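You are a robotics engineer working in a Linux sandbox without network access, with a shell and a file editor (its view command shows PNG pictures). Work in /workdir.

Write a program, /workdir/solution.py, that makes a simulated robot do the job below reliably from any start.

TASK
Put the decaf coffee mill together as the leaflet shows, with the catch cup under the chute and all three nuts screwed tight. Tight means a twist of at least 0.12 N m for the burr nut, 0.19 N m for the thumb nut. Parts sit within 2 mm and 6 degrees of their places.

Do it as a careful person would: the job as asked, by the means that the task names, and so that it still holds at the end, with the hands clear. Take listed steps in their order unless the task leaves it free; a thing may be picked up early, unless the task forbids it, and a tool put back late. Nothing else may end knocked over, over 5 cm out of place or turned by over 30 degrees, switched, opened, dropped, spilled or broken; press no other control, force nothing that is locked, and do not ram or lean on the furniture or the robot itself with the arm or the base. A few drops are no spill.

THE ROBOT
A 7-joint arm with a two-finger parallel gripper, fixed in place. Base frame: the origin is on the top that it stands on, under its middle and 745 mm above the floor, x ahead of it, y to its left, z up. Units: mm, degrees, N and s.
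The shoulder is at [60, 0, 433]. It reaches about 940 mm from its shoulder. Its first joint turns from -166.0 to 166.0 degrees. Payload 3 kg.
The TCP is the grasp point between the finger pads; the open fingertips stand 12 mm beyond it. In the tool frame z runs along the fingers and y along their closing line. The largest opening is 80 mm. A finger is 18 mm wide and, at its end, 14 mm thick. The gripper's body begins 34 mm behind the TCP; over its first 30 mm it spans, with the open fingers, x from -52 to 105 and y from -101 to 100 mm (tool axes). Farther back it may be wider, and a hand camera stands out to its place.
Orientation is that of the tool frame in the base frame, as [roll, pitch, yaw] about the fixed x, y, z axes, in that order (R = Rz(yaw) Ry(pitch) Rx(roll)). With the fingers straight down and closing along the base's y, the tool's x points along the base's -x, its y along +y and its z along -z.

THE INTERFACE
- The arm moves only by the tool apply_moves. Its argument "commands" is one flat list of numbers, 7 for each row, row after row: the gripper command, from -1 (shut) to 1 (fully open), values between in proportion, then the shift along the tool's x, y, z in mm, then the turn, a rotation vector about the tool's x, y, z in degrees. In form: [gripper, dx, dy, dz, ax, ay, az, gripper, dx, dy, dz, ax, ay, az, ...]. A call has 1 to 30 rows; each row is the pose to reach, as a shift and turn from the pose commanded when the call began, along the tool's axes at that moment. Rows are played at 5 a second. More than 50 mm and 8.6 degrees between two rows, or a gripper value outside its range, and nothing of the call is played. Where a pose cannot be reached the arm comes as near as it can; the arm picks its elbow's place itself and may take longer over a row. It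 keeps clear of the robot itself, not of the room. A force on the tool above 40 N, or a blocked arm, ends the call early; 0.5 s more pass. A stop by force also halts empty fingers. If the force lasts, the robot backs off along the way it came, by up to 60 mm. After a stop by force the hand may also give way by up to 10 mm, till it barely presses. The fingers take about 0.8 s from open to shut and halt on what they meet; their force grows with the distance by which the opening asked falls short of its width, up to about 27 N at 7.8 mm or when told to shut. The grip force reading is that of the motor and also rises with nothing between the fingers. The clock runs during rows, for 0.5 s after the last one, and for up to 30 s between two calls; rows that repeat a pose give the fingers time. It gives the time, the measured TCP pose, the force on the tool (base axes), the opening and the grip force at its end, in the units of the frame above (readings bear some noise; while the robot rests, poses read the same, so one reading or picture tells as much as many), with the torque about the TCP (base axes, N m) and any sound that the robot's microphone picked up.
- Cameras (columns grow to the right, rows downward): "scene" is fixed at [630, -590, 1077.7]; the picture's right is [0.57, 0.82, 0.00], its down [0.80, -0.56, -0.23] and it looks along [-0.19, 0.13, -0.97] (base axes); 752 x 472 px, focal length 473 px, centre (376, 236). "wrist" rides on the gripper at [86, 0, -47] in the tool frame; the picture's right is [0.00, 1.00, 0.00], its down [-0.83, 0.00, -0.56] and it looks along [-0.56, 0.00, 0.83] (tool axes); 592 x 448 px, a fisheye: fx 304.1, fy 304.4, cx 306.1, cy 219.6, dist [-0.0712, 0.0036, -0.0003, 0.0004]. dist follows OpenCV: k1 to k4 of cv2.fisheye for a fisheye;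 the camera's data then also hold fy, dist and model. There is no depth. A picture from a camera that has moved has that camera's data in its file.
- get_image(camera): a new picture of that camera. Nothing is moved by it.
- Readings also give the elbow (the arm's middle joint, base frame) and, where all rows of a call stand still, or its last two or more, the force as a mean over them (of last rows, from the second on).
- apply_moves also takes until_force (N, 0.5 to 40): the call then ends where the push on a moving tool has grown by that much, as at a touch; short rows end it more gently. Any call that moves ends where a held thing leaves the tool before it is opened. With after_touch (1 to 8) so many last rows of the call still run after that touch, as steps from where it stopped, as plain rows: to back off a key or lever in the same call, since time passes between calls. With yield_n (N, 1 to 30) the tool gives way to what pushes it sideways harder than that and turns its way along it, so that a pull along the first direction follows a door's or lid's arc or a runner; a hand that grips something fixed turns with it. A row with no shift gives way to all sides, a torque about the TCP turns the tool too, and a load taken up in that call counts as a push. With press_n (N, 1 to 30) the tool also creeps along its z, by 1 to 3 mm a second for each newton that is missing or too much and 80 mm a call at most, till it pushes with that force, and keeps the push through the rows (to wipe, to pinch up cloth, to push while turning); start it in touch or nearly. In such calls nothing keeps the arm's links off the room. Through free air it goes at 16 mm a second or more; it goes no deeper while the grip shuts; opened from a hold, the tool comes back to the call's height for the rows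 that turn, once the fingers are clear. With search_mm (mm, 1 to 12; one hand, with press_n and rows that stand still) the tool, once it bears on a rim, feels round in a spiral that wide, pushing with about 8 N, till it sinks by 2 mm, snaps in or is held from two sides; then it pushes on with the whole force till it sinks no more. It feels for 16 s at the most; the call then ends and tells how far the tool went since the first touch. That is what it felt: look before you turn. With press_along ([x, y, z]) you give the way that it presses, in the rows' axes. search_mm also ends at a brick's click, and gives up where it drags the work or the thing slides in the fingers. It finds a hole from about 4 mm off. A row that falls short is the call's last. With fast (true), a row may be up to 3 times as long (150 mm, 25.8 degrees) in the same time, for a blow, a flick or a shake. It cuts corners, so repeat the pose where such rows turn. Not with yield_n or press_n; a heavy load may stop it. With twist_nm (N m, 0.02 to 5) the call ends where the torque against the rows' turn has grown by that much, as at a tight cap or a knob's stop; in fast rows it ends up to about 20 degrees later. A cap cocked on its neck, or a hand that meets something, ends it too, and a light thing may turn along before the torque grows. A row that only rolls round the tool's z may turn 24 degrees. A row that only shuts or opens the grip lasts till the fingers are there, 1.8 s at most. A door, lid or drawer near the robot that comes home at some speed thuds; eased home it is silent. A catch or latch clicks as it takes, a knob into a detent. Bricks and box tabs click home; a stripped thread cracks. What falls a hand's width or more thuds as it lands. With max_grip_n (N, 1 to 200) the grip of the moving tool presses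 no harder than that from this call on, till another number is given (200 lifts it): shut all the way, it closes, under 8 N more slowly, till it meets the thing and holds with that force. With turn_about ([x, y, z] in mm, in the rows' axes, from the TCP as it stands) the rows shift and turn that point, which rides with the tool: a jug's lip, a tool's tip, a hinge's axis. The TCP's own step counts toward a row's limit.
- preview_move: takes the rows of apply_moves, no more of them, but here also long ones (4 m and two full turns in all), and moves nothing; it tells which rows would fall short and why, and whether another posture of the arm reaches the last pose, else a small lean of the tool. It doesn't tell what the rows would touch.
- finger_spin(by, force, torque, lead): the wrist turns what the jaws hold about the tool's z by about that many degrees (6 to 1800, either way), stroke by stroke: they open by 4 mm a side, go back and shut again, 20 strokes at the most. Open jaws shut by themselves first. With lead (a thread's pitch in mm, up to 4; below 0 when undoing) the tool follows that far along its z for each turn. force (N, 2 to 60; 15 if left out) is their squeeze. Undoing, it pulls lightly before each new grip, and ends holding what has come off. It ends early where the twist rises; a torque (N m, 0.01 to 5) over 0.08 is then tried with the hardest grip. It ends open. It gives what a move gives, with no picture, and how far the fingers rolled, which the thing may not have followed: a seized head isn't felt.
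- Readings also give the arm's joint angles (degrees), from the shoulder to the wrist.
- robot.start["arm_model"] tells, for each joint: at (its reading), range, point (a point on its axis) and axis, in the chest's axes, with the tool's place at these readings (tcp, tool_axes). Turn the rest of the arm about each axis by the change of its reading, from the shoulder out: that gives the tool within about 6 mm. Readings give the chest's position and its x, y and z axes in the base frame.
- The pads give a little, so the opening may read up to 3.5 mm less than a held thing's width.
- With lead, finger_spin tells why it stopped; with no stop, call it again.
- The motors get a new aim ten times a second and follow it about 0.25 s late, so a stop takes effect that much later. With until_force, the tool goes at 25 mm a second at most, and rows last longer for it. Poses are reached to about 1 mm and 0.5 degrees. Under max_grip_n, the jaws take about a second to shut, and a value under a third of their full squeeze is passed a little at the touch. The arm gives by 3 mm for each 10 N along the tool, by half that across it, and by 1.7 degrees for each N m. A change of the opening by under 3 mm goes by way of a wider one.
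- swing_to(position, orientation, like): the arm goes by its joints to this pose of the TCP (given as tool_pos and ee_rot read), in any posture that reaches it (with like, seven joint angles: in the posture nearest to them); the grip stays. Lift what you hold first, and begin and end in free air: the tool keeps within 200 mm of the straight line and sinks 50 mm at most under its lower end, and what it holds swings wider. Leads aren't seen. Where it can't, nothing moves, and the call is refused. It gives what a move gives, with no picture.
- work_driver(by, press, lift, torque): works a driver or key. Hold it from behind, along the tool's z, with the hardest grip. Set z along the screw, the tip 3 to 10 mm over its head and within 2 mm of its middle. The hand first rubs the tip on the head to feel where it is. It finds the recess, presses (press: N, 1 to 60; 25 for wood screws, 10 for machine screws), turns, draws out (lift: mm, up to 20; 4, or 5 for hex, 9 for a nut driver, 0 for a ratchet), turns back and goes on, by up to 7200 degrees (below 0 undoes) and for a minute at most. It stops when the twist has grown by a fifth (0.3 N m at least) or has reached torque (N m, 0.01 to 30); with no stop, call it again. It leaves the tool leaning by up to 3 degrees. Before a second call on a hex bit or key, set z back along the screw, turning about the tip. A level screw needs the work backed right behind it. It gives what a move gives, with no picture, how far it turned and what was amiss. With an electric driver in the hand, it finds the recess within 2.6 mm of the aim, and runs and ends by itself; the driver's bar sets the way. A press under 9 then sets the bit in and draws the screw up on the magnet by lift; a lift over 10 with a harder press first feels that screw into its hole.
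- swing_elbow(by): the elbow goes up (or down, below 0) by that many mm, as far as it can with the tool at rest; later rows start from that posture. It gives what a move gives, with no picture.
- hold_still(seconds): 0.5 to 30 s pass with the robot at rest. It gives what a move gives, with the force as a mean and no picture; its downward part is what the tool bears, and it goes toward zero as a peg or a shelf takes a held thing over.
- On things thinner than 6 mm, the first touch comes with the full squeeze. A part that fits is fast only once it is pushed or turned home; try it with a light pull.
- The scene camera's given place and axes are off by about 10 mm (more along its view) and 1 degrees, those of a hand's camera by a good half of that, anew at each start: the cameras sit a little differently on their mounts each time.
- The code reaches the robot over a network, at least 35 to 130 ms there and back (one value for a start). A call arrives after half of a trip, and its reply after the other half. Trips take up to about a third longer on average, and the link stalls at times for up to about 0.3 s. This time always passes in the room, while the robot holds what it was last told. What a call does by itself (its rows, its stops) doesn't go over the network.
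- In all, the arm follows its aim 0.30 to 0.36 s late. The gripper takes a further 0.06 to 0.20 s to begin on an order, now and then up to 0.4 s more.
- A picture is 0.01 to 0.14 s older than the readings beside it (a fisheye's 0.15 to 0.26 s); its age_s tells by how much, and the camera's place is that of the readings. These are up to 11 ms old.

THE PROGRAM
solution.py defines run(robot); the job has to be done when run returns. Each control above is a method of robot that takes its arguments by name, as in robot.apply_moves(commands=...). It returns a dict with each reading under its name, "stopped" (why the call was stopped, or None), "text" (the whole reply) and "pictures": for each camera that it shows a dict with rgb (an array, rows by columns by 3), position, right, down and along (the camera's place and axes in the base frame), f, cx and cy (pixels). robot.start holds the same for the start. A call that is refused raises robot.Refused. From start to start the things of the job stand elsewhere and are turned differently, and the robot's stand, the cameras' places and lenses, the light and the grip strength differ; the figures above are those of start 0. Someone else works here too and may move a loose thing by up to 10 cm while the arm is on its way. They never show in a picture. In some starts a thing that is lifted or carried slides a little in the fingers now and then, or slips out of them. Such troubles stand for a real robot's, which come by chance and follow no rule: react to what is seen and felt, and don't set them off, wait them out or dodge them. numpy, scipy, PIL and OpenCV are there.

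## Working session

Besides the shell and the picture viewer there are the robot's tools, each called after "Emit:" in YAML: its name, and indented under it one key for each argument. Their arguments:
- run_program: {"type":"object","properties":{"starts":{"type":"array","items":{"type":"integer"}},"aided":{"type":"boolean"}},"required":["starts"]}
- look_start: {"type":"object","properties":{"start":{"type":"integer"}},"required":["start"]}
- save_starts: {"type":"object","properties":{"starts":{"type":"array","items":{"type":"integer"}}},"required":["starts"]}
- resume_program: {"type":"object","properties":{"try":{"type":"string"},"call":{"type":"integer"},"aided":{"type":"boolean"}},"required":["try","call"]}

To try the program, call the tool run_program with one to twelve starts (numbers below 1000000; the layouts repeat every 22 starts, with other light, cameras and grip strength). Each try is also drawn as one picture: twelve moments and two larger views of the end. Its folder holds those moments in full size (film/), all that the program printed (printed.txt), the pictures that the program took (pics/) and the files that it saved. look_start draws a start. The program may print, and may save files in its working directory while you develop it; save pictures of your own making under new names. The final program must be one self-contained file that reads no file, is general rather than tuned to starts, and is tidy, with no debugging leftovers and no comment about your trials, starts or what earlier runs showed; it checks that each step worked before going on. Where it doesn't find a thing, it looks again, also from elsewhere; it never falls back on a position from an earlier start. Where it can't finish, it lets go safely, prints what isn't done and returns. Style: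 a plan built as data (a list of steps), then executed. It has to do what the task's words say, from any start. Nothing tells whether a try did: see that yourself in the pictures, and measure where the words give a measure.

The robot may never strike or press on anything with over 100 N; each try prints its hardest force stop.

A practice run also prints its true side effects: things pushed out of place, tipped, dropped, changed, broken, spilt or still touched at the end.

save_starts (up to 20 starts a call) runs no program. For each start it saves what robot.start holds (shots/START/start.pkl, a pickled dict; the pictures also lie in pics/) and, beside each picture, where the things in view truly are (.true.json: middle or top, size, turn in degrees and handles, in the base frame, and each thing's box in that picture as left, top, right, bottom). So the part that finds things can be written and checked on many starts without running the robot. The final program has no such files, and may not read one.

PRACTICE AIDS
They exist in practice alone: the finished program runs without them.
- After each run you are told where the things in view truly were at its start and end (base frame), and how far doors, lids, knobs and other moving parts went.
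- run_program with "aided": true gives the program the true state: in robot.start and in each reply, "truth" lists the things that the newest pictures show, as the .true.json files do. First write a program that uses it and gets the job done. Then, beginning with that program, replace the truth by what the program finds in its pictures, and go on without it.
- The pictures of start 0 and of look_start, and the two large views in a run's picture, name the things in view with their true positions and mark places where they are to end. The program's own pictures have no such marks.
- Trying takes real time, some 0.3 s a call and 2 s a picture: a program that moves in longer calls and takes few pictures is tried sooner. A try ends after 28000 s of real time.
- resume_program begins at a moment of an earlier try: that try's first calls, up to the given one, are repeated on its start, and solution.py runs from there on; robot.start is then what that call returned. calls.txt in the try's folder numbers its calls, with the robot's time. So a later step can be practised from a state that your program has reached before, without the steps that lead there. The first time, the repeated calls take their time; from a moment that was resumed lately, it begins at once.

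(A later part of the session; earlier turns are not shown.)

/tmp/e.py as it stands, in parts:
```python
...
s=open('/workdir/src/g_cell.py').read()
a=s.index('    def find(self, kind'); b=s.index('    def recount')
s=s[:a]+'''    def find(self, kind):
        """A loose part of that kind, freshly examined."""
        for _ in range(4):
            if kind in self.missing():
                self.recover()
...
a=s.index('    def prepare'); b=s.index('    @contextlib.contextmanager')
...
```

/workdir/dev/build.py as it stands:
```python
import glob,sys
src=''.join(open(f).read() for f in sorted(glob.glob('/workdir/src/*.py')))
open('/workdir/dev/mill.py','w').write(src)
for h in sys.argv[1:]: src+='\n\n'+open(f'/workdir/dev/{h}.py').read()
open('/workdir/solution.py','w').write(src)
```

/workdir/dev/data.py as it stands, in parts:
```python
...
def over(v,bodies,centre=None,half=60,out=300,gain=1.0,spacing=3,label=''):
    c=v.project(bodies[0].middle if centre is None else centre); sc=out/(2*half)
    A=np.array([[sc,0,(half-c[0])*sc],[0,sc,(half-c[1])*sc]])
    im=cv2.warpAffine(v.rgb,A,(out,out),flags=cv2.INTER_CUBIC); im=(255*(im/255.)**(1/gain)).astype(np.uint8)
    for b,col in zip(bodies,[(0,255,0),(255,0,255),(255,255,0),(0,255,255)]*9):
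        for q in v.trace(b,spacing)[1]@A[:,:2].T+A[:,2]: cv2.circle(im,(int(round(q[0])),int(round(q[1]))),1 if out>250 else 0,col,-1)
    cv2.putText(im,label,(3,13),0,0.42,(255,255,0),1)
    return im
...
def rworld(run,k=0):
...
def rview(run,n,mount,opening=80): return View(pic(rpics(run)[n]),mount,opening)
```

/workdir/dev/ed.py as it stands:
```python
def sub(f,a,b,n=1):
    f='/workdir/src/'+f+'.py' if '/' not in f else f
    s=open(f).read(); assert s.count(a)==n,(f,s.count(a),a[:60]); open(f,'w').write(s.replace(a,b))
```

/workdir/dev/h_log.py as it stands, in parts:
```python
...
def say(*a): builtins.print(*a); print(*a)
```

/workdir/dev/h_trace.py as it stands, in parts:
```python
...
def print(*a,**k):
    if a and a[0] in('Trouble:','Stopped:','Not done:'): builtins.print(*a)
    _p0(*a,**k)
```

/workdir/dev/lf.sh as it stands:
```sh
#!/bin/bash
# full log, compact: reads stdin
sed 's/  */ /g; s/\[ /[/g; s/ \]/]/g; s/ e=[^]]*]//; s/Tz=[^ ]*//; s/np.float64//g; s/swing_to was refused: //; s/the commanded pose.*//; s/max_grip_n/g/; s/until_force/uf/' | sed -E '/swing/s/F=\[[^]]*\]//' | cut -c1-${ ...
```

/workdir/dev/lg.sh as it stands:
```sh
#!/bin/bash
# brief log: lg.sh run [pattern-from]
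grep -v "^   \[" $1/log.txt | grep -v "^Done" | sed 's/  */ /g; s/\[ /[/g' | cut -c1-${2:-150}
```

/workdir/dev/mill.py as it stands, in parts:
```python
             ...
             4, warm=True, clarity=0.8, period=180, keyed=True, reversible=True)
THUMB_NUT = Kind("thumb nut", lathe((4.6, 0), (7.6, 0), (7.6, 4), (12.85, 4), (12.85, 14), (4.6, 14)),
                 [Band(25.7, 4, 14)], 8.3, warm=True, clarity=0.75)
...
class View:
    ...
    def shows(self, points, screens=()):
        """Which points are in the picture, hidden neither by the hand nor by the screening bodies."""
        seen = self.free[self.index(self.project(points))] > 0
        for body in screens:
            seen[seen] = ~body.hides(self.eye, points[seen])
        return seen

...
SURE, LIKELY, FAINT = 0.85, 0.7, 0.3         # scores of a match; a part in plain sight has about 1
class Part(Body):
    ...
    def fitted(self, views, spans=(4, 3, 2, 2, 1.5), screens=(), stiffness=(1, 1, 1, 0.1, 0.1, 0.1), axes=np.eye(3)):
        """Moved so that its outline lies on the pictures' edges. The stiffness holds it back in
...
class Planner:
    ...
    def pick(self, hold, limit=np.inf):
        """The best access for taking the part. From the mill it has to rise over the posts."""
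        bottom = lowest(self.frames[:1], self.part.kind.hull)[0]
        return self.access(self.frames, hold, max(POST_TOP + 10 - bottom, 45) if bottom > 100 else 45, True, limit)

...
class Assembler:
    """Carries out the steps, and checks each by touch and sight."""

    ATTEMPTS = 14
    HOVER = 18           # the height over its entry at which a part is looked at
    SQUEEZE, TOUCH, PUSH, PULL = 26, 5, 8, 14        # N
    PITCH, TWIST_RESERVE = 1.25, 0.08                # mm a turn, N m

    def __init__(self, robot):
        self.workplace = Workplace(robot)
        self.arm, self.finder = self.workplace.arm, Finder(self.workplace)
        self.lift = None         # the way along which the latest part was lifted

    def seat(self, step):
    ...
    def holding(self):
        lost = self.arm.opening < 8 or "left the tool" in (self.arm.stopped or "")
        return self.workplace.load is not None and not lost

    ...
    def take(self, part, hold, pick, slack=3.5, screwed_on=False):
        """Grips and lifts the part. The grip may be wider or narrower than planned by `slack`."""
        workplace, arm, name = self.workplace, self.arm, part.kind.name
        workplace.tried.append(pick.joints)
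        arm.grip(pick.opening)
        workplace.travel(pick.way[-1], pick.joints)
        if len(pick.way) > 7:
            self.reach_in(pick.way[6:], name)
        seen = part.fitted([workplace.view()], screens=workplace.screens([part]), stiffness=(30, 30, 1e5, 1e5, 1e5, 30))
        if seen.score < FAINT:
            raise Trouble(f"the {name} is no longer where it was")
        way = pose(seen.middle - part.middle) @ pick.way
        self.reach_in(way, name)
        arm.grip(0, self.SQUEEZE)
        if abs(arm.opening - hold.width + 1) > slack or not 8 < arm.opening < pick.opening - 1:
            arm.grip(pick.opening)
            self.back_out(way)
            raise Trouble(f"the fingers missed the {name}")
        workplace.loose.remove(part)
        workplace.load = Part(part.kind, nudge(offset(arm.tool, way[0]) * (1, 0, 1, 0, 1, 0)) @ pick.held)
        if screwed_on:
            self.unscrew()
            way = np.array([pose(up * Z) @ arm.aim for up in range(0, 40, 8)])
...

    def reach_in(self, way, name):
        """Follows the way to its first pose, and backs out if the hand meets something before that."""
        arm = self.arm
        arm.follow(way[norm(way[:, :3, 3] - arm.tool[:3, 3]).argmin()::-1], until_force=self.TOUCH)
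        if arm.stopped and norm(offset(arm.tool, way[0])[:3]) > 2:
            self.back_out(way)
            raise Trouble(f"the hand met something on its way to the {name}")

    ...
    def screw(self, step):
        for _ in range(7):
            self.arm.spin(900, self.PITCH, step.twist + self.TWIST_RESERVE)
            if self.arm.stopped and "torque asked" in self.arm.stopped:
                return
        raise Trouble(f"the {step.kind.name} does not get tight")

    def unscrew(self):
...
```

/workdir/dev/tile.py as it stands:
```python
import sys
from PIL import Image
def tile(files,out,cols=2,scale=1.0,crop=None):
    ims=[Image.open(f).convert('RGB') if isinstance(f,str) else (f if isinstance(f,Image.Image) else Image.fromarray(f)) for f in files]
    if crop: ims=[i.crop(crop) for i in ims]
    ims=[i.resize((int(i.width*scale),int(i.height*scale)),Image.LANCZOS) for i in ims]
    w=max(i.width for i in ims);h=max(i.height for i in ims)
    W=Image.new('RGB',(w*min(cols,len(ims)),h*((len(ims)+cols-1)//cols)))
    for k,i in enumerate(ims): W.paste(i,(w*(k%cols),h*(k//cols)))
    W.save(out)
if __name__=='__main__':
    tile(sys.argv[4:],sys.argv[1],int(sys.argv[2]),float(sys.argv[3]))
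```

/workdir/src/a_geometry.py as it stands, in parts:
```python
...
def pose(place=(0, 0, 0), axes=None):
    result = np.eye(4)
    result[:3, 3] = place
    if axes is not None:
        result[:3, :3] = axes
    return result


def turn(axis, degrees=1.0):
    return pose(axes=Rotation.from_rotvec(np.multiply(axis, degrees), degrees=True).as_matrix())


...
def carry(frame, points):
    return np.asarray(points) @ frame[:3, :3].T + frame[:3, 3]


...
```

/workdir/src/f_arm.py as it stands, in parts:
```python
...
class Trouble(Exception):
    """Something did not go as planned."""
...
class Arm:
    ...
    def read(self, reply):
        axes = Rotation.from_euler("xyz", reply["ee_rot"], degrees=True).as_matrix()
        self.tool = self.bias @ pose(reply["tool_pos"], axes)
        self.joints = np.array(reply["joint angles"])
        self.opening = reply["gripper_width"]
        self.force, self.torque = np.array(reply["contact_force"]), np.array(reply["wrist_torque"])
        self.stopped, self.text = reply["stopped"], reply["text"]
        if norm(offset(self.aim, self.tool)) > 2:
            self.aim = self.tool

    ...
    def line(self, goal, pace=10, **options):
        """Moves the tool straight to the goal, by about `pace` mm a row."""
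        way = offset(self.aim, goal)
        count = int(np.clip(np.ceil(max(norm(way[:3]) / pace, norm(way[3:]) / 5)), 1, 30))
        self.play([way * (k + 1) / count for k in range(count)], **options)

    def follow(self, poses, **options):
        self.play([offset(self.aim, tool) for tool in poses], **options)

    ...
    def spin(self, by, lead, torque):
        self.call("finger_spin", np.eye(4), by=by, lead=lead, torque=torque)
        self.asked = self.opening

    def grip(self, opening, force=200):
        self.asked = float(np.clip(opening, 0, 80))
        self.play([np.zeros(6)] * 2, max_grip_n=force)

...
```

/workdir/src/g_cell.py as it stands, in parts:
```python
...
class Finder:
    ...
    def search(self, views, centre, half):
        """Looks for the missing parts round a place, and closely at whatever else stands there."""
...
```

```bash
cd /workdir; dev/lg.sh runs/024_start39 120 | grep -A100 "== screw a thumb" | grep -v "^Trouble" | grep "examine\|take\|parking" | sed 's/thumb nut//; s/TRUE//; s/ (.s)//' | sed -n '3,16p'; echo; dev/lg.sh runs/024_start41 125 | grep -A100 "thumb nut slipped" | sed 's/thumb nut//; s/TRUE//; s/ (.s)//; s/turned [^]]*]//' | grep -v "direct\|^ parking" | head -40
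```

```text
 examine:  [249.9 -42.5 7. ] tilt 180.0 sc 1.00 pic108  d=[0.1 0.5 0. ] tilt 180
 by_parking: hold lean 150 at [-1.5 -0. -4.6] c2.7 pick lean -30 c1.2 o32.7 put lean 50 c1.2
 take [0.2 0.1 -0. ] z 14.0  [250.1 -42.4 7. ] tilt 180.0 sc 0.75 pic109  d=[-0.1 0.4 0. ] tilt 180
 parking: lean 50 at [271. -174. 30.] tilt 100
 examine:  [269.8 -164.8 24.7] tilt 90.0 sc 0.81 pic114  d=[0.2 -0.2 -0.7] tilt 90
 by_parking: hold lean 60 at [-5.85 0. 14.5 ] c1.4 pick lean -30 c2.1 o41.7 put lean 50 c1.3
 take [0. 0.6 -0. ] z 24.8  [269.8 -164.2 24.7] tilt 90.0 sc 0.81 pic115  d=[0.2 -0.8 -0.7] tilt 90
 parking: lean 50 at [270. -165. 29.] tilt 10
 examine:  [130.7 -142.1 19. ] tilt 0.0 sc 1.03 pic123  d=[-0.7 0.1 0. ] tilt 0
 by_parking: hold lean 25 at [-1.27 0. 17.22] c1.0 pick lean 25 c1.2 o41.7 put lean 25 c0.3
 take [0. 0. 0.] z 12.0  [130.7 -142.1 19. ] tilt 0.0 sc 0.00 pic124  d=[-0.7 0.1 0. ] tilt 0
 examine:  [130.6 -141.9 19. ] tilt 0.0 sc 1.03 pic127  d=[-0.6 -0.1 0. ] tilt 0
 by_parking: hold lean 25 at [-1.27 0. 17.22] c1.0 pick lean 25 c2.2 o41.7 put lean 25 c0.3
 take [0. 0. 0.] z 12.0  [130.6 -141.9 19. ] tilt 0.0 sc 0.00 pic128  d=[-0.6 -0.1 0. ] tilt 0

Trouble: the  slipped out of the fingers
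 search: ['thumb n 1.01 28', 'missing', []]
 examine:  [441.2 302.8 9.9] tilt 28.9 sc 1.06 pic132  d=[-0.2 0.2 0.1] tilt 28
 take [0. 0.3 0. ] z 3.7  [441.2 303.1 9.9] tilt 28.9 sc 0.91 pic133  d=[-0.2 -0.1 0.1] tilt 28
 look_in_hand: moved [0. 0. -0.]   [441.2 303.2 54.3] tilt 28.9 sc 0.86 pic134  d=[-0.2 
Trouble: the held thing left the tool
 search: ['thumb n 0.97 180', 'missing', []]
 examine:  [452. 177.1 19. ] tilt 180.0 sc 1.03 pic141  d=[-1. -0.1 0. ] tilt 180
 by_parking: hold lean 145 at [-1.72 -0. -2.96] c2.1 pick lean -35 c0.8 o41.7 put lean 50 c1.2
 take [0.1 0.4 -0. ] z 26.0  [452. 177.4 19. ] tilt 180.0 sc 0.86 pic142  d=[-1. -0.4 0. ] tilt 180
 look_in_hand: moved [0. 0. 0.1]   [452.1 177. 64.3] tilt 179.8 sc 0.89 pic143  d=[-1.1 0.
 look_in_hand: moved [0. 0. 0.]   [595. -135.4 69.3] tilt 95.1 sc 0.94 pic144  d=[-1. 0.4
 examine:  [594.3 -134.4 24.8] tilt 90.0 sc 0.87 pic147  d=[-0.3 0.4 -0.8] tilt 90
 by_parking (11s): hold lean -85 at [2.99 0. 8.76] c1.2 pick lean 5 c0.1 o41.7 put lean 5 c0.0
 take [0.1 0.2 -0. ] z 24.8  [594.5 -134.2 24.8] tilt 90.0 sc 0.88 pic148  d=[-0.5 0.2 -0.8] tilt 90
 look_in_hand: moved [0. -0. -0.1]   [594.6 -134.1 69.5] tilt 90.0 sc 0.82 pic149  d=[-0
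 look_in_hand: moved [0. 0. -0.1]   [651.9 -77.8 69.5] tilt 90.1 sc 0.86 pic150  d=[0.1 
 examine:  [651. -78.5 24.8] tilt 90.0 sc 0.86 pic153  d=[0. 0.5 -0.8] tilt 90
 by_parking: hold lean 60 at [-5.85 0. 14.5 ] c1.4 pick lean -30 c0.4 o41.7 put lean 50 c1.2
 take [0.7 0.1 -0. ] z 24.8  [651.7 -78.4 24.8] tilt 90.0 sc 0.86 pic154  d=[-0.7 0.4 -0.8] tilt 90
 look_in_hand: moved [-0. 0. -0.]   [651.5 -78.5 70.3] tilt 90.0 sc 0.95 pic155  d=[-1.
 look_in_hand: moved [-0. 0. 0.]   [523.4 -120.5 65.1] tilt 10.2 sc 1.06 pic156  d=[-1.4
 examine:  [524. -121.1 19. ] tilt 0.0 sc 1.13 pic159  d=[0. 0.1 -0. ] tilt 0
 take [-0. -0.2 0. ] z 12.0  [523.9 -121.3 19. ] tilt 0.0 sc 1.05 pic160  d=[0.1 0.3 -0. ] tilt 0
 look_in_hand: moved [-0. 0. -0.4]   [523.7 -121.2 64. ] tilt 0.2 sc 0.99 pic161  d=[-0.7 
 look_in_hand: moved [0. -0. 0.]   [371.8 46.5 212.7] tilt 0.2 sc 0.90 pic162  d=[0.2 -0.
Trouble: the  does not get tight
 look_at_seat [-0.2 0.1 -0. ] z 174.0  [372.3 45.3 181. ] tilt 0.1 sc 0.95 pic163  d=[-0.3 0.7 0. ] tilt 0
 take [0.1 0.2 -0. ] z 174.0  [372.4 45.5 181. ] tilt 0.1 sc 0.92 pic164  d=[-0.4 0.5 0. ] tilt 0
 look_in_hand: moved [-0. -0. 2.9]   [371.5 44.3 225.4] tilt 1.1 sc 0.93 pic165  d=[0.5 -
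 look_in_hand: moved [-0. 0. 1.4]   [651. -78.1 62.3] tilt 0.2 sc 1.08 pic166  d=[-1. 0.1
 examine:  [650.8 -78.2 19. ] tilt 0.0 sc 1.12 pic169  d=[-0.8 0.2 -0. ] tilt 0
 take [0.1 0. -0. ] z 12.0  [650.9 -78.2 19. ] tilt 0.0 sc 1.05 pic170  d=[-0.9 0.2 0. ] tilt 0
 look_in_hand: moved [-0. 0. -0.5]   [650.4 -77.7 64.4] tilt 0.0 sc 1.06 pic171  d=[-0.4 
 look_in_hand: moved [-0. 0. -0.]   [372.8 45.8 213.1] tilt 0.1 sc 1.01 pic172  d=[-0.8 
 look_at_seat [-0.3 0.4 -0.2] z 173.8  [372.1 45.6 180.8] tilt 0.1 sc 1.01 pic173  d=[-1.1 -0.6 0.2] tilt 0
== set the hopper into the bridge plate cpu 455
 examine: hopper [202.3 215.8 51.5] tilt 0.0 sc 0.94 pic176  d=[-1.3 0.2 0.5] tilt 0
 take [-0.3 -0.1 0. ] z 12.0 hopper [202.1 215.7 51.5] tilt 0.0 sc 1.19 pic177  d=[-1.1 0.3 0.5] tilt 0
 look_in_hand: moved [-0. 0. 0.1]  hopper [202.2 215.3 95.8] tilt 0.0 sc 1.26 pic178  d=[-0.2 -0.
```

```bash
cd /workdir; grep -B11 "does not get tight" runs/024_start41/log.txt | dev/lf.sh 330 | sed "s/{'by.*0.27}//" | cut -c1-260 | sed -n '2,7p;11p'; echo; cat runs/02[34]*/log.txt | grep "finge p=" | sed "s/.*} //; s/[0-9.]\+/N/g" | cut -c1-200 | sort | uniq -c | sort -rn | head; echo; grep -B9 -A2 "spring slipped\|hand met" runs/024_start62/log.txt | dev/lf.sh 150
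```

```text
 [1731.9] apply p=[372.39 45.38 208.94] tilt=0.1 w=25.3 F=[0.4 -0.7 -0.2]  {'uf': 5} 
 [1733.7] apply p=[372.29 45.78 200.24] tilt=0.1 w=25.3 F=[-0.7 -0.3 0.]  {'uf': 5} stopped in row 6: TOUCH
 [1793.6] finge p=[372.09 45.48 197.54] tilt=0.7 w=39.4 F=[-0.3 0.8 0.3]   fingers rolled: 900.0 | strokes: 6
 [1864.5] finge p=[371.89 45.88 194.24] tilt=0.8 w=39.4 F=[-1.2 -0.8 0.2]   fingers rolled: 900.0 | strokes: 7
 [1930.6] finge p=[372.49 46.18 192.34] tilt=0.5 w=39.7 F=[-0.2 0.5 0.]   fingers rolled: 650.0 | strokes: 7
 [1993.6] finge p=[371.49 45.48 194.24] tilt=0.3 w=39.7 F=[0.8 -0.6 0.2]   fingers rolled: 720.0 | strokes: 5
 [2197.7] apply p=[371.59 46.18 223.94] tilt=1.7 w=39.1 F=[0.3 -0.1 -0.3]  

    107 fingers rolled: N | strokes: N
     45 fingers rolled: N | strokes: N | stopped: the twist at the wrist rose to the torque asked for
      3 fingers rolled: N | strokes: N | stopped: it turns too hard, or the strokes slip, at about N N m
      3 fingers rolled: -N | strokes: N
      1 fingers rolled: -N | strokes: N | stopped: it turns too hard, or the strokes slip, at about N N m
      1 fingers rolled: -N | strokes: N | stopped: it has come off its thread and is still held

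 examine (3s): spring [-97.8 265.2 7.3] tilt 90.0 sc 0.91 pic43 TRUE d=[-2.2 -0.2 -0.3] tilt 90
 by_parking (2s): None
 access (7s): spring lean -40 gap 7.6 o 25 n 7
 [414.4] apply p=[-144.1 299.59 146.21] tilt=25.6 w=25.1 F=[0.4 -0.5 0.7]  {'g': 200} 
 [417.4] swing p=[-136. 288.69 43.51] tilt=49.4 w=25.1   dq=2 q=[124 45 2 122 -6 63 -4] 
 take [-0.2 -0.3 -0.] z 7.4 spring [-98.1 264.9 7.3] tilt 90.0 sc 0.83 pic44 TRUE d=[-1.9 0.1 -0.3] tilt 90
 [421.2] apply p=[-117.45 266.75 17.09] tilt=49.2 w=25.1 F=[-0.4 0.1 0.1]  {'uf': 5} 
 [422.8] apply p=[-124.55 270.05 21.29] tilt=48.5 w=8.2 F=[-15.6 0.9 11.1]  {'g': 26} 
 [423.9] apply p=[-126.05 271.55 21.29] tilt=48.4 w=0.0 F=[0.3 0.4 0.3]  {'uf': 14} stopped in row 3: the force on the tool passed its limit at 40 N (
Trouble: the spring slipped out of the fingers
 [432.4] swing p=[-70.42 305.25 180.97] tilt=25.8 w=0.0   dq=4 q=[104 7 4 153 18 44 -45] 
 [437.6] swing p=[-126.63 355.04 171.94] tilt=10.7 w=0.0   dq=5 q=[96 12 19 149 1 29 -156] 
--
 examine (2s): spring [-98.1 259. 7.4] tilt 90.0 sc 0.90 pic55 TRUE d=[-0.9 -2. -0.4] tilt 90
 by_parking (2s): None
 access (9s): spring lean -40 gap 8.1 o 32 n 7
 [494.0] apply p=[-120.24 328.63 138.76] tilt=17.0 w=32.1 F=[0.1 0.9 -0.2]  {'g': 200} 
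 [497.8] swing p=[-150.14 346.13 137.66] tilt=22.8 w=32.1   dq=3 q=[100 23 18 138 -3 42 -101] 
 [501.0] swing p=[-127.44 287.23 43.56] tilt=45.9 w=32.1   dq=2 q=[126 42 -2 126 -1 57 -2] 
 take [0.2 -0. 0.] z 7.4 spring [-97.8 258.9 7.4] tilt 90.0 sc 0.77 pic56 TRUE d=[-1.2 -1.9 -0.4] tilt 90
 [504.9] apply p=[-114.92 265.94 18.55] tilt=47.6 w=32.3 F=[-2.1 -0.5 0.8]  {'uf': 5} stopped in row 7: TOUCH
 [506.8] apply p=[-125.72 288.14 43.45] tilt=45.9 w=31.8 F=[0.1 0.1 -0.1]  
Trouble: the hand met something on its way to the spring
 [514.8] swing p=[-51.62 293.14 146.75] tilt=26.0 w=31.8   dq=3 q=[103 12 4 155 19 38 -49] 
 [518.4] swing p=[-53.82 350.99 192.83] tilt=4.8 w=31.8   dq=4 q=[101 3 6 160 -13 20 -83] 
```

```bash
cd /workdir; grep "finge p=" runs/024_start41/log.txt | sed 's/  */ /g; s/ e=[^]]*]//; s/F=[^]]*]//; s/.by.: //; s/, .lead.*torque.://; s/fingers //; s/finge p=.[0-9.]* *[-0-9.]*//; s/stopped: //' | cut -c1-170; cat > dev/r8.py <<'E'
from data import *
run='/workdir/runs/024_start62'; W,F=rworld(run,0)
ims=[]
for n,o in((42,80),(44,25),(56,32)):
    v=rview(run,n,W.mount,o); ims.append(over(v,[W.fixed[0]],centre=np.array([-98,250,20.]),half=150,out=420,gain=1.6,spacing=9))
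Image.fromarray(np.hstack(ims)).save('/workdir/v/a.png')
E
cd dev; python3 r8.py; grep -n "passed its limit" ../runs/024_start62/log.txt | sed 's/.*stopped/stopped/'
```

```text
 [456.9]  183.66] tilt=0.7 w=33.2  Tz=-0.04 {900 0.2} rolled: 900.0 | strokes: 6
 [523.8]  178.86] tilt=1.2 w=34.3  Tz=0.01 {900 0.2} rolled: 900.0 | strokes: 7
 [565.5]  177.66] tilt=1.3 w=33.7  Tz=0.01 {900 0.2} rolled: 420.0 | strokes: 5 | the twist at the wrist rose to the torque asked for
 [1281.5]  197.26] tilt=0.1 w=38.4  Tz=0.01 {900 0.27} rolled: 900.0 | strokes: 7
 [1351.2]  195.06] tilt=0.9 w=38.4  Tz=-0.03 {900 0.27} rolled: 900.0 | strokes: 7
 [1394.4]  192.76] tilt=1.1 w=38.8  Tz=0.01 {900 0.27} rolled: 425.0 | strokes: 5 | the twist at the wrist rose to the torque asked for
 [1793.6]  197.54] tilt=0.7 w=39.4  Tz=0.02 {900 0.27} rolled: 900.0 | strokes: 6
 [1864.5]  194.24] tilt=0.8 w=39.4  Tz=0.03 {900 0.27} rolled: 900.0 | strokes: 7
 [1930.6]  192.34] tilt=0.5 w=39.7  Tz=0.02 {900 0.27} rolled: 650.0 | strokes: 7
 [1993.6]  194.24] tilt=0.3 w=39.7  Tz=0.02 {900 0.27} rolled: 720.0 | strokes: 5
 [2065.4]  194.14] tilt=0.9 w=38.3  Tz=0.01 {900 0.27} rolled: 616.0 | strokes: 6
 [2132.2]  194.44] tilt=1.5 w=39.1  Tz=0.0 {900 0.27} rolled: 820.0 | strokes: 6
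 [2196.4]  194.34] tilt=1.7 w=39.1  Tz=-0.02 {900 0.27} rolled: 720.0 | strokes: 5
 [2286.0]  195.88] tilt=0.3 w=39.8  Tz=0.01 {-900 0.5} rolled: -800.0 | strokes: 5
 [2338.2]  196.08] tilt=0.1 w=40.1  Tz=0.01 {-900 0.5} rolled: -196.0 | strokes: 5 | it turns too hard, or the strokes slip, at about 0.34 N m
 [2410.1]  199.38] tilt=0.5 w=38.1  Tz=0.01 {-900 0.5} rolled: -850.0 | strokes: 6
 [2478.1]  201.38] tilt=0.5 w=38.1  Tz=-0.03 {-900 0.5} rolled: -720.0 | strokes: 5
 [2543.3]  208.78] tilt=1.1 w=24.5  Tz=-0.02 {-900 0.5} rolled: -720.0 | strokes: 5 | it has come off its thread and is still held
 [2677.6]  197.22] tilt=0.2 w=38.7  Tz=0.0 {900 0.27} rolled: 900.0 | strokes: 6
 [2747.0]  195.02] tilt=0.8 w=38.7  Tz=0.03 {900 0.27} rolled: 900.0 | strokes: 6
 [2824.3]  192.82] tilt=1.2 w=39.0  Tz=-0.04 {900 0.27} rolled: 604.0 | strokes: 7 | the twist at the wrist rose to the torque asked for
stopped in row 3: the force on the tool passed its limit at 40 N (the readings are from after the stop); the commanded pose is now the measured one
```

View /workdir/v/a.png

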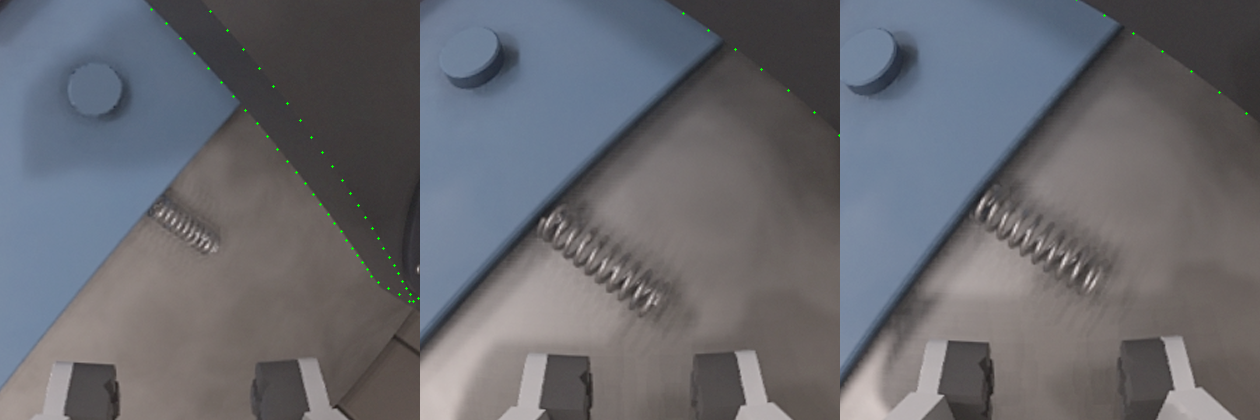

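```bash
cd /workdir; python3 - <<'E'
import re,glob,collections
D=collections.defaultdict(list)
for f in sorted(glob.glob('runs/02[234]*/log.txt')):
    tot=0
    for l in open(f):
        m=re.search(r"'torque': ([\d.]+).*rolled: ([-\d.]+)",l)
        if m:
            tot+=float(m.group(2))
            if 'stopped' in l: D[m.group(1)[:4]].append(int(tot) if 'asked' in l else (int(tot),l.split('about')[-1][:6].strip()))
        elif 'swing' in l: tot=0
for k,v in D.items(): print(k,sorted(x for x in v if isinstance(x,int)),[x for x in v if not isinstance(x,int)])
E
grep -n "finger_spin" runs/024_start41/calls.txt | sed -n '8,10p' | cut -c1-100
cat > /tmp/e6.py <<'E'
import sys; sys.path.insert(0,'/workdir/dev')
from ed import sub
sub('i_hands','''        for _ in range(7):
            self.arm.spin(900, self.PITCH, step.twist + self.TWIST_RESERVE)
            if self.arm.stopped and "torque asked" in self.arm.stopped:
                return
        raise Trouble(f"the {step.kind.name} does not get tight")
''','''        """Runs the nut down in three goes to a turn short of its seat, and then on until it is tight."""
        arm, torque = self.arm, step.twist + self.TWIST_RESERVE
        for go in range(8):
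            arm.spin(120 * (step.thread / self.PITCH - 1) if go < 3 else 900, self.PITCH, torque)
            if "torque asked" in arm.stopped or go >= 3 and self.stands(torque):
                return
        raise Trouble(f"the {step.kind.name} does not get tight")

    def stands(self, torque):
        """Whether the nut between the open fingers stands that twist."""
        arm, opening = self.arm, self.arm.opening
        arm.line(arm.aim @ turn(Z, -30))
        arm.grip(0)
        arm.follow([arm.aim @ turn(Z, angle) for angle in range(1, 31)], twist_nm=torque)
        stood = "twist" in arm.stopped
        arm.grip(opening)
        return stood
''')
sub('f_arm','reply["stopped"], reply["text"]','reply["stopped"] or "", reply["text"]')
sub('i_hands','''        lost = self.arm.opening < 8 or "left the tool" in (self.arm.stopped or "")
''','''        lost = self.arm.opening < self.THINNEST or "left the tool" in self.arm.stopped
''')
sub('i_hands','not 8 < arm.opening','not self.THINNEST < arm.opening')
sub('i_hands','''    SQUEEZE, TOUCH''','''    THINNEST = 10        # no part is held with less of an opening
    SQUEEZE, TOUCH''')
sub('i_hands','''        seen = part.fitted([workplace.view()], screens=workplace.screens([part]), stiffness=(30, 30, 1e5, 1e5, 1e5, 30))
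        if seen.score < FAINT:
            raise Trouble(f"the {name} is no longer where it was")
        way = pose(seen.middle - part.middle) @ pick.way
''','''        way = pose(self.last_look(part)) @ pick.way
''')
sub('i_hands','''    def reach_in(self''','''    def last_look(self, part):
        """How far the part seems shifted from close by. Nothing can be told if it is hidden from there."""
        view, screens = self.workplace.view(), self.workplace.screens([part])
        if view.shows(carry(part.frame, part.kind.skin), screens).mean() < 0.5:
            return np.zeros(3)
        seen = part.fitted([view], screens=screens, stiffness=(30, 30, 1e5, 1e5, 1e5, 30))
        if seen.score < FAINT:
            raise Trouble(f"the {part.kind.name} is no longer where it was")
        return seen.middle - part.middle

    def reach_in(self''')
E
python3 /tmp/e6.py; cat > dev/h_x1.py <<'E'
def run(robot):
    a=Assembler(robot); a.arm.asked=a.arm.opening
    for _ in range(2): say(a.stands(0.27))
E
python3 dev/build.py h_log h_x1
```

```text
0.2 [2152, 2157, 2157, 2168, 2170, 2172, 2174, 2174, 2206, 2220, 2249, 2298, 2356, 2374, 2378, 2401, 2407, 2461, 2560, 3730, 5851] []
0.27 [2099, 2104, 2113, 2115, 2125, 2125, 2130, 2144, 2150, 2181, 2225, 2225, 2245, 2264, 2265, 2284, 2285, 2329, 2338, 2340, 2352, 2370, 2371, 2385, 2404, 2427, 2446, 2450, 2650, 2660, 2875, 2975, 2985, 3154, 3227, 3530, 4029, 4499, 4627, 5637] [(2080, '0.18'), (2063, '0.23'), (2997, '0.26'), (2286, '0.26'), (2138, '0.25')]
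0.5 [] [(-996, '0.34'), (-3286, '[25')]
706:706 1864.5 s finger_spin
707:707 1930.6 s finger_spin
708:708 1993.6 s finger_spin
```

```bash
cd /workdir; python3 - <<'E'
import re,glob,collections
for f in sorted(glob.glob('runs/02[234]*/log.txt')):
    seq=[]; prev=None
    for l in open(f):
        m=re.search(r"p=\[[^\]]* ([\d.]+) *\].*'torque': ([\d.]+).*rolled: ([-\d.]+) . strokes: (\d+)",l)
        if m:
            if not seq: z0=float(re.search(r"p=\[[^\]]* ([\d.]+) *\]",prev).group(1))
            seq.append((float(m.group(3)),f"{float(m.group(3)):.0f}/{m.group(4)}@{float(m.group(1))-z0:.1f}"+('H'+l.split('about')[-1][:5].strip() if 'too hard' in l else 'T' if 'asked' in l else '')))
        elif seq:
            if sum(s[0] for s in seq)>2600: print(f[5:16],*[s[1] for s in seq])
            seq=[]
        prev=l
E
```

```text
022_start22 900/6@-0.8 900/7@-4.2 280/4@-5.5H0.18 740/5@-6.5 407/5@-6.4T
022_start25 900/6@-3.0 900/6@-6.9 657/6@-9.8 840/6@-12.6 732/7@-10.7T
022_start30 900/6@-4.5 900/6@-8.1 780/6@-9.0 900/6@-7.4 900/6@-7.7 900/6@-7.6 571/6@-8.1T
022_start35 900/6@-2.6 900/7@-6.7 850/6@-7.8 721/6@-7.4 900/6@-7.8 228/4@-7.9T
022_start37 900/7@-4.5 900/7@-7.7 860/8@-9.3T
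022_start40 900/6@-3.1 900/6@-7.0 900/6@-9.1 900/6@-7.9 730/5@-6.7 900/6@-7.8 407/5@-6.8T
023_start23 900/6@-3.6 900/6@-4.8 900/6@-6.4 800/5@-6.7 230/4@-6.8T
023_start23 900/6@-4.1 900/6@-8.4 900/6@-10.9 900/6@-11.3 800/5@-11.2 227/4@-11.9T
023_start34 900/7@-3.1 900/7@-5.3 810/6@-5.5 387/5@-4.8H0.26 157/4@-5.2T
023_start52 593/8@-3.1 880/6@-6.0 900/6@-8.9 602/6@-9.2T
023_start52 900/6@-3.0 900/6@-6.6 900/6@-7.4 830/7@-5.3T
024_start39 900/7@-2.6 900/7@-6.0 900/7@-7.1 285/4@-6.6T
024_start39 900/7@-1.4 900/7@-3.1 486/6@-3.8H0.26 364/5@-5.2T
024_start41 900/6@-2.7 900/7@-6.0 650/7@-7.9 720/5@-6.0 616/6@-6.1 820/6@-5.8 720/5@-5.9
024_start42 900/6@-3.4 900/7@-5.8 850/6@-8.2 225/4@-8.7T
```

Emit:
resume_program:
  try: "024_start41"
  call: 707

```text
start 41: the program ran to its end; ended at 1942 s after 8 calls; force stops 0; side effects: none; picture: runs/025_start41/film.png
truly, at the start (base frame, mm): catch cup middle [616.0, 58.0, 43.0], turned -131.0 degrees; sweeper wheel middle [583.0, 164.0, 15.0], turned -152.0 degrees; cone burr middle [567.0, -201.0, 22.0], turned -130.0 degrees; burr chamber middle [526.0, -93.0, 28.0], turned -98.0 degrees; ring burr middle [295.0, -24.0, 17.0], turned 159.0 degrees; bridge plate middle [279.0, 124.0, 28.0], turned 135.0 degrees; spring middle [536.0, 84.0, 35.0], turned -172.0 degrees; spring middle [411.0, 146.0, 35.0], turned -41.0 degrees; hopper middle [201.0, 216.0, 52.0], turned 135.0 degrees; hopper lid middle [374.0, 368.0, 25.0], turned 41.0 degrees; burr nut middle [656.0, -133.0, 20.0], turned -65.0 degrees; thumb nut middle [231.0, 46.0, 7.0], turned 106.0 degrees; thumb nut middle [443.0, 301.0, 10.0], turned -97.0 degrees; mill base middle [425.0, 36.0, 100.0], turned 135.0 degrees; coffee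 mill leaflet middle [397.0, -355.0, 133.0], turned 127.0 degrees; blue parts board middle [453.0, 64.0, 14.0], turned 135.0 degrees
truly, at the end (base frame, mm): catch cup middle [454.0, 65.0, 58.0], turned -86.0 degrees; burr chamber middle [415.0, 27.0, 136.0], turned 135.0 degrees; ring burr middle [402.0, 14.0, 155.0], turned 158.0 degrees; bridge plate middle [404.0, 14.0, 170.0], turned -45.0 degrees; spring middle [372.0, 45.0, 143.0], turned 137.0 degrees; hopper middle [201.0, 216.0, 52.0], turned 135.0 degrees; hopper lid middle [376.0, 370.0, 24.0], turned 40.0 degrees; burr nut middle [403.0, 14.0, 170.0], turned -172.0 degrees; thumb nut middle [434.0, -17.0, 181.0], turned 44.0 degrees; thumb nut middle [372.0, 45.0, 181.0], turned -74.0 degrees; mill base middle [425.0, 36.0, 100.0], turned 135.0 degrees; blue parts board middle [453.0, 64.0, 14.0], turned 135.0 degrees; coffee mill leaflet middle [397.0, -355.0, 133.0], turned 127.0 degrees
False
False
```

```bash
cd /workdir; cat runs/025_start41/log.txt | sed 's/  */ /g' | cut -c1-330
```

```text
 [1932.5] apply p=[372.4 46. 192.4] e=[ 0.1 0.1 -0.2] tilt=0.6 w=39.9 F=[ 0.2 -0.7 -0.4] Tz=-0.01 
 [1934.1] apply p=[371.9 46.1 192.3] e=[-0.4 0.2 -0.3] tilt=0.3 w=24.1 F=[-0.2 0.5 0.8] Tz=-0.12 {'max_grip_n': 200} 
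 [1935.2] apply p=[372. 46.1 192.3] e=[-0.3 0.2 -0.3] tilt=0.3 w=24.1 F=[-1.6 1.2 1.7] Tz=-0.04 {'twist_nm': 0.27} stopped in row 3: the torque grew by the amount asked; the commanded pose is now the measured one
 [1936.6] apply p=[372. 46.1 192.3] e=[0. 0. 0.] tilt=0.3 w=40.1 F=[-0.3 0.5 -0.8] Tz=0.0 {'max_grip_n': 200} 
False
 [1938.5] apply p=[372. 46. 192.1] e=[ 0. -0.1 -0.2] tilt=0.3 w=40.1 F=[-1. -0.1 -1.1] Tz=-0.03 
 [1939.9] apply p=[371.7 46. 192.1] e=[-0.3 -0.1 -0.2] tilt=0.3 w=24.4 F=[-2.2 0.5 2.3] Tz=0.07 {'max_grip_n': 200} 
 [1940.9] apply p=[371.7 46. 192.1] e=[-0.3 -0.1 -0.2] tilt=0.2 w=24.4 F=[-1.4 0.3 -0.6] Tz=-0.08 {'twist_nm': 0.27} stopped in row 3: the torque grew by the amount asked; the commanded pose is now the measured one
 [1942.3] apply p=[371.7 46. 192. ] e=[ 0. 0. -0.1] tilt=0.2 w=40.5 F=[ 0.1 -0.8 -0.7] Tz=-0.03 {'max_grip_n': 200} 
False
```

```bash
cd /workdir && grep -n "twist\|stood\|def stands\|def screw\|def last_look" src/*.py
```

```text
src/f_arm.py:84:            twist = Rotation.from_matrix(tools[:, :3, :3] @ now[:, :3, :3].transpose(0, 2, 1)).as_rotvec()
src/f_arm.py:85:            miss = np.hstack([tools[:, :3, 3] - now[:, :3, 3], 300 * twist])
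src/f_arm.py:119:        """Grows as a posture nears the joints' ends, leans the elbow or twists the forearm."""
src/i_hands.py:52:            finder.last_seen, fastened = None, not step.twist
src/i_hands.py:53:            way = Planner(workplace, part).direct(seat, step.entry - step.seat[2] + self.HOVER, step.twist > 0)
src/i_hands.py:57:                elif step.twist and norm(part.middle - seat.middle) < step.thread + 2:
src/i_hands.py:132:    def last_look(self, part):
src/i_hands.py:172:            if angle_between(frame[:3, 2], Z) > (3 if step.twist else 8) or step.twist and abs(held[0, 3]) > 2:
src/i_hands.py:184:            if step.twist:
src/i_hands.py:205:    def screw(self, step):
src/i_hands.py:207:        arm, torque = self.arm, step.twist + self.TWIST_RESERVE
src/i_hands.py:214:    def stands(self, torque):
src/i_hands.py:215:        """Whether the nut between the open fingers stands that twist."""
src/i_hands.py:219:        arm.follow([arm.aim @ turn(Z, angle) for angle in range(1, 31)], twist_nm=torque)
src/i_hands.py:220:        stood = "twist" in arm.stopped
src/i_hands.py:222:        return stood
src/j_plan.py:16:    twist: float = 0     # and how tight it has to be, in N m
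src/j_plan.py:23:    Step("screw the burr nut onto the shaft", BURR_NUT, (0, 0, 162.2), SHAFT_TOP, thread=8, twist=0.12),
src/j_plan.py:29:    Step("screw a thumb nut onto the left post", THUMB_NUT, (-POST_X, 0, 174), POST_TOP, thread=8, twist=0.19),
src/j_plan.py:30:    Step("screw a thumb nut onto the right post", THUMB_NUT, (POST_X, 0, 174), POST_TOP, thread=8, twist=0.19),
```

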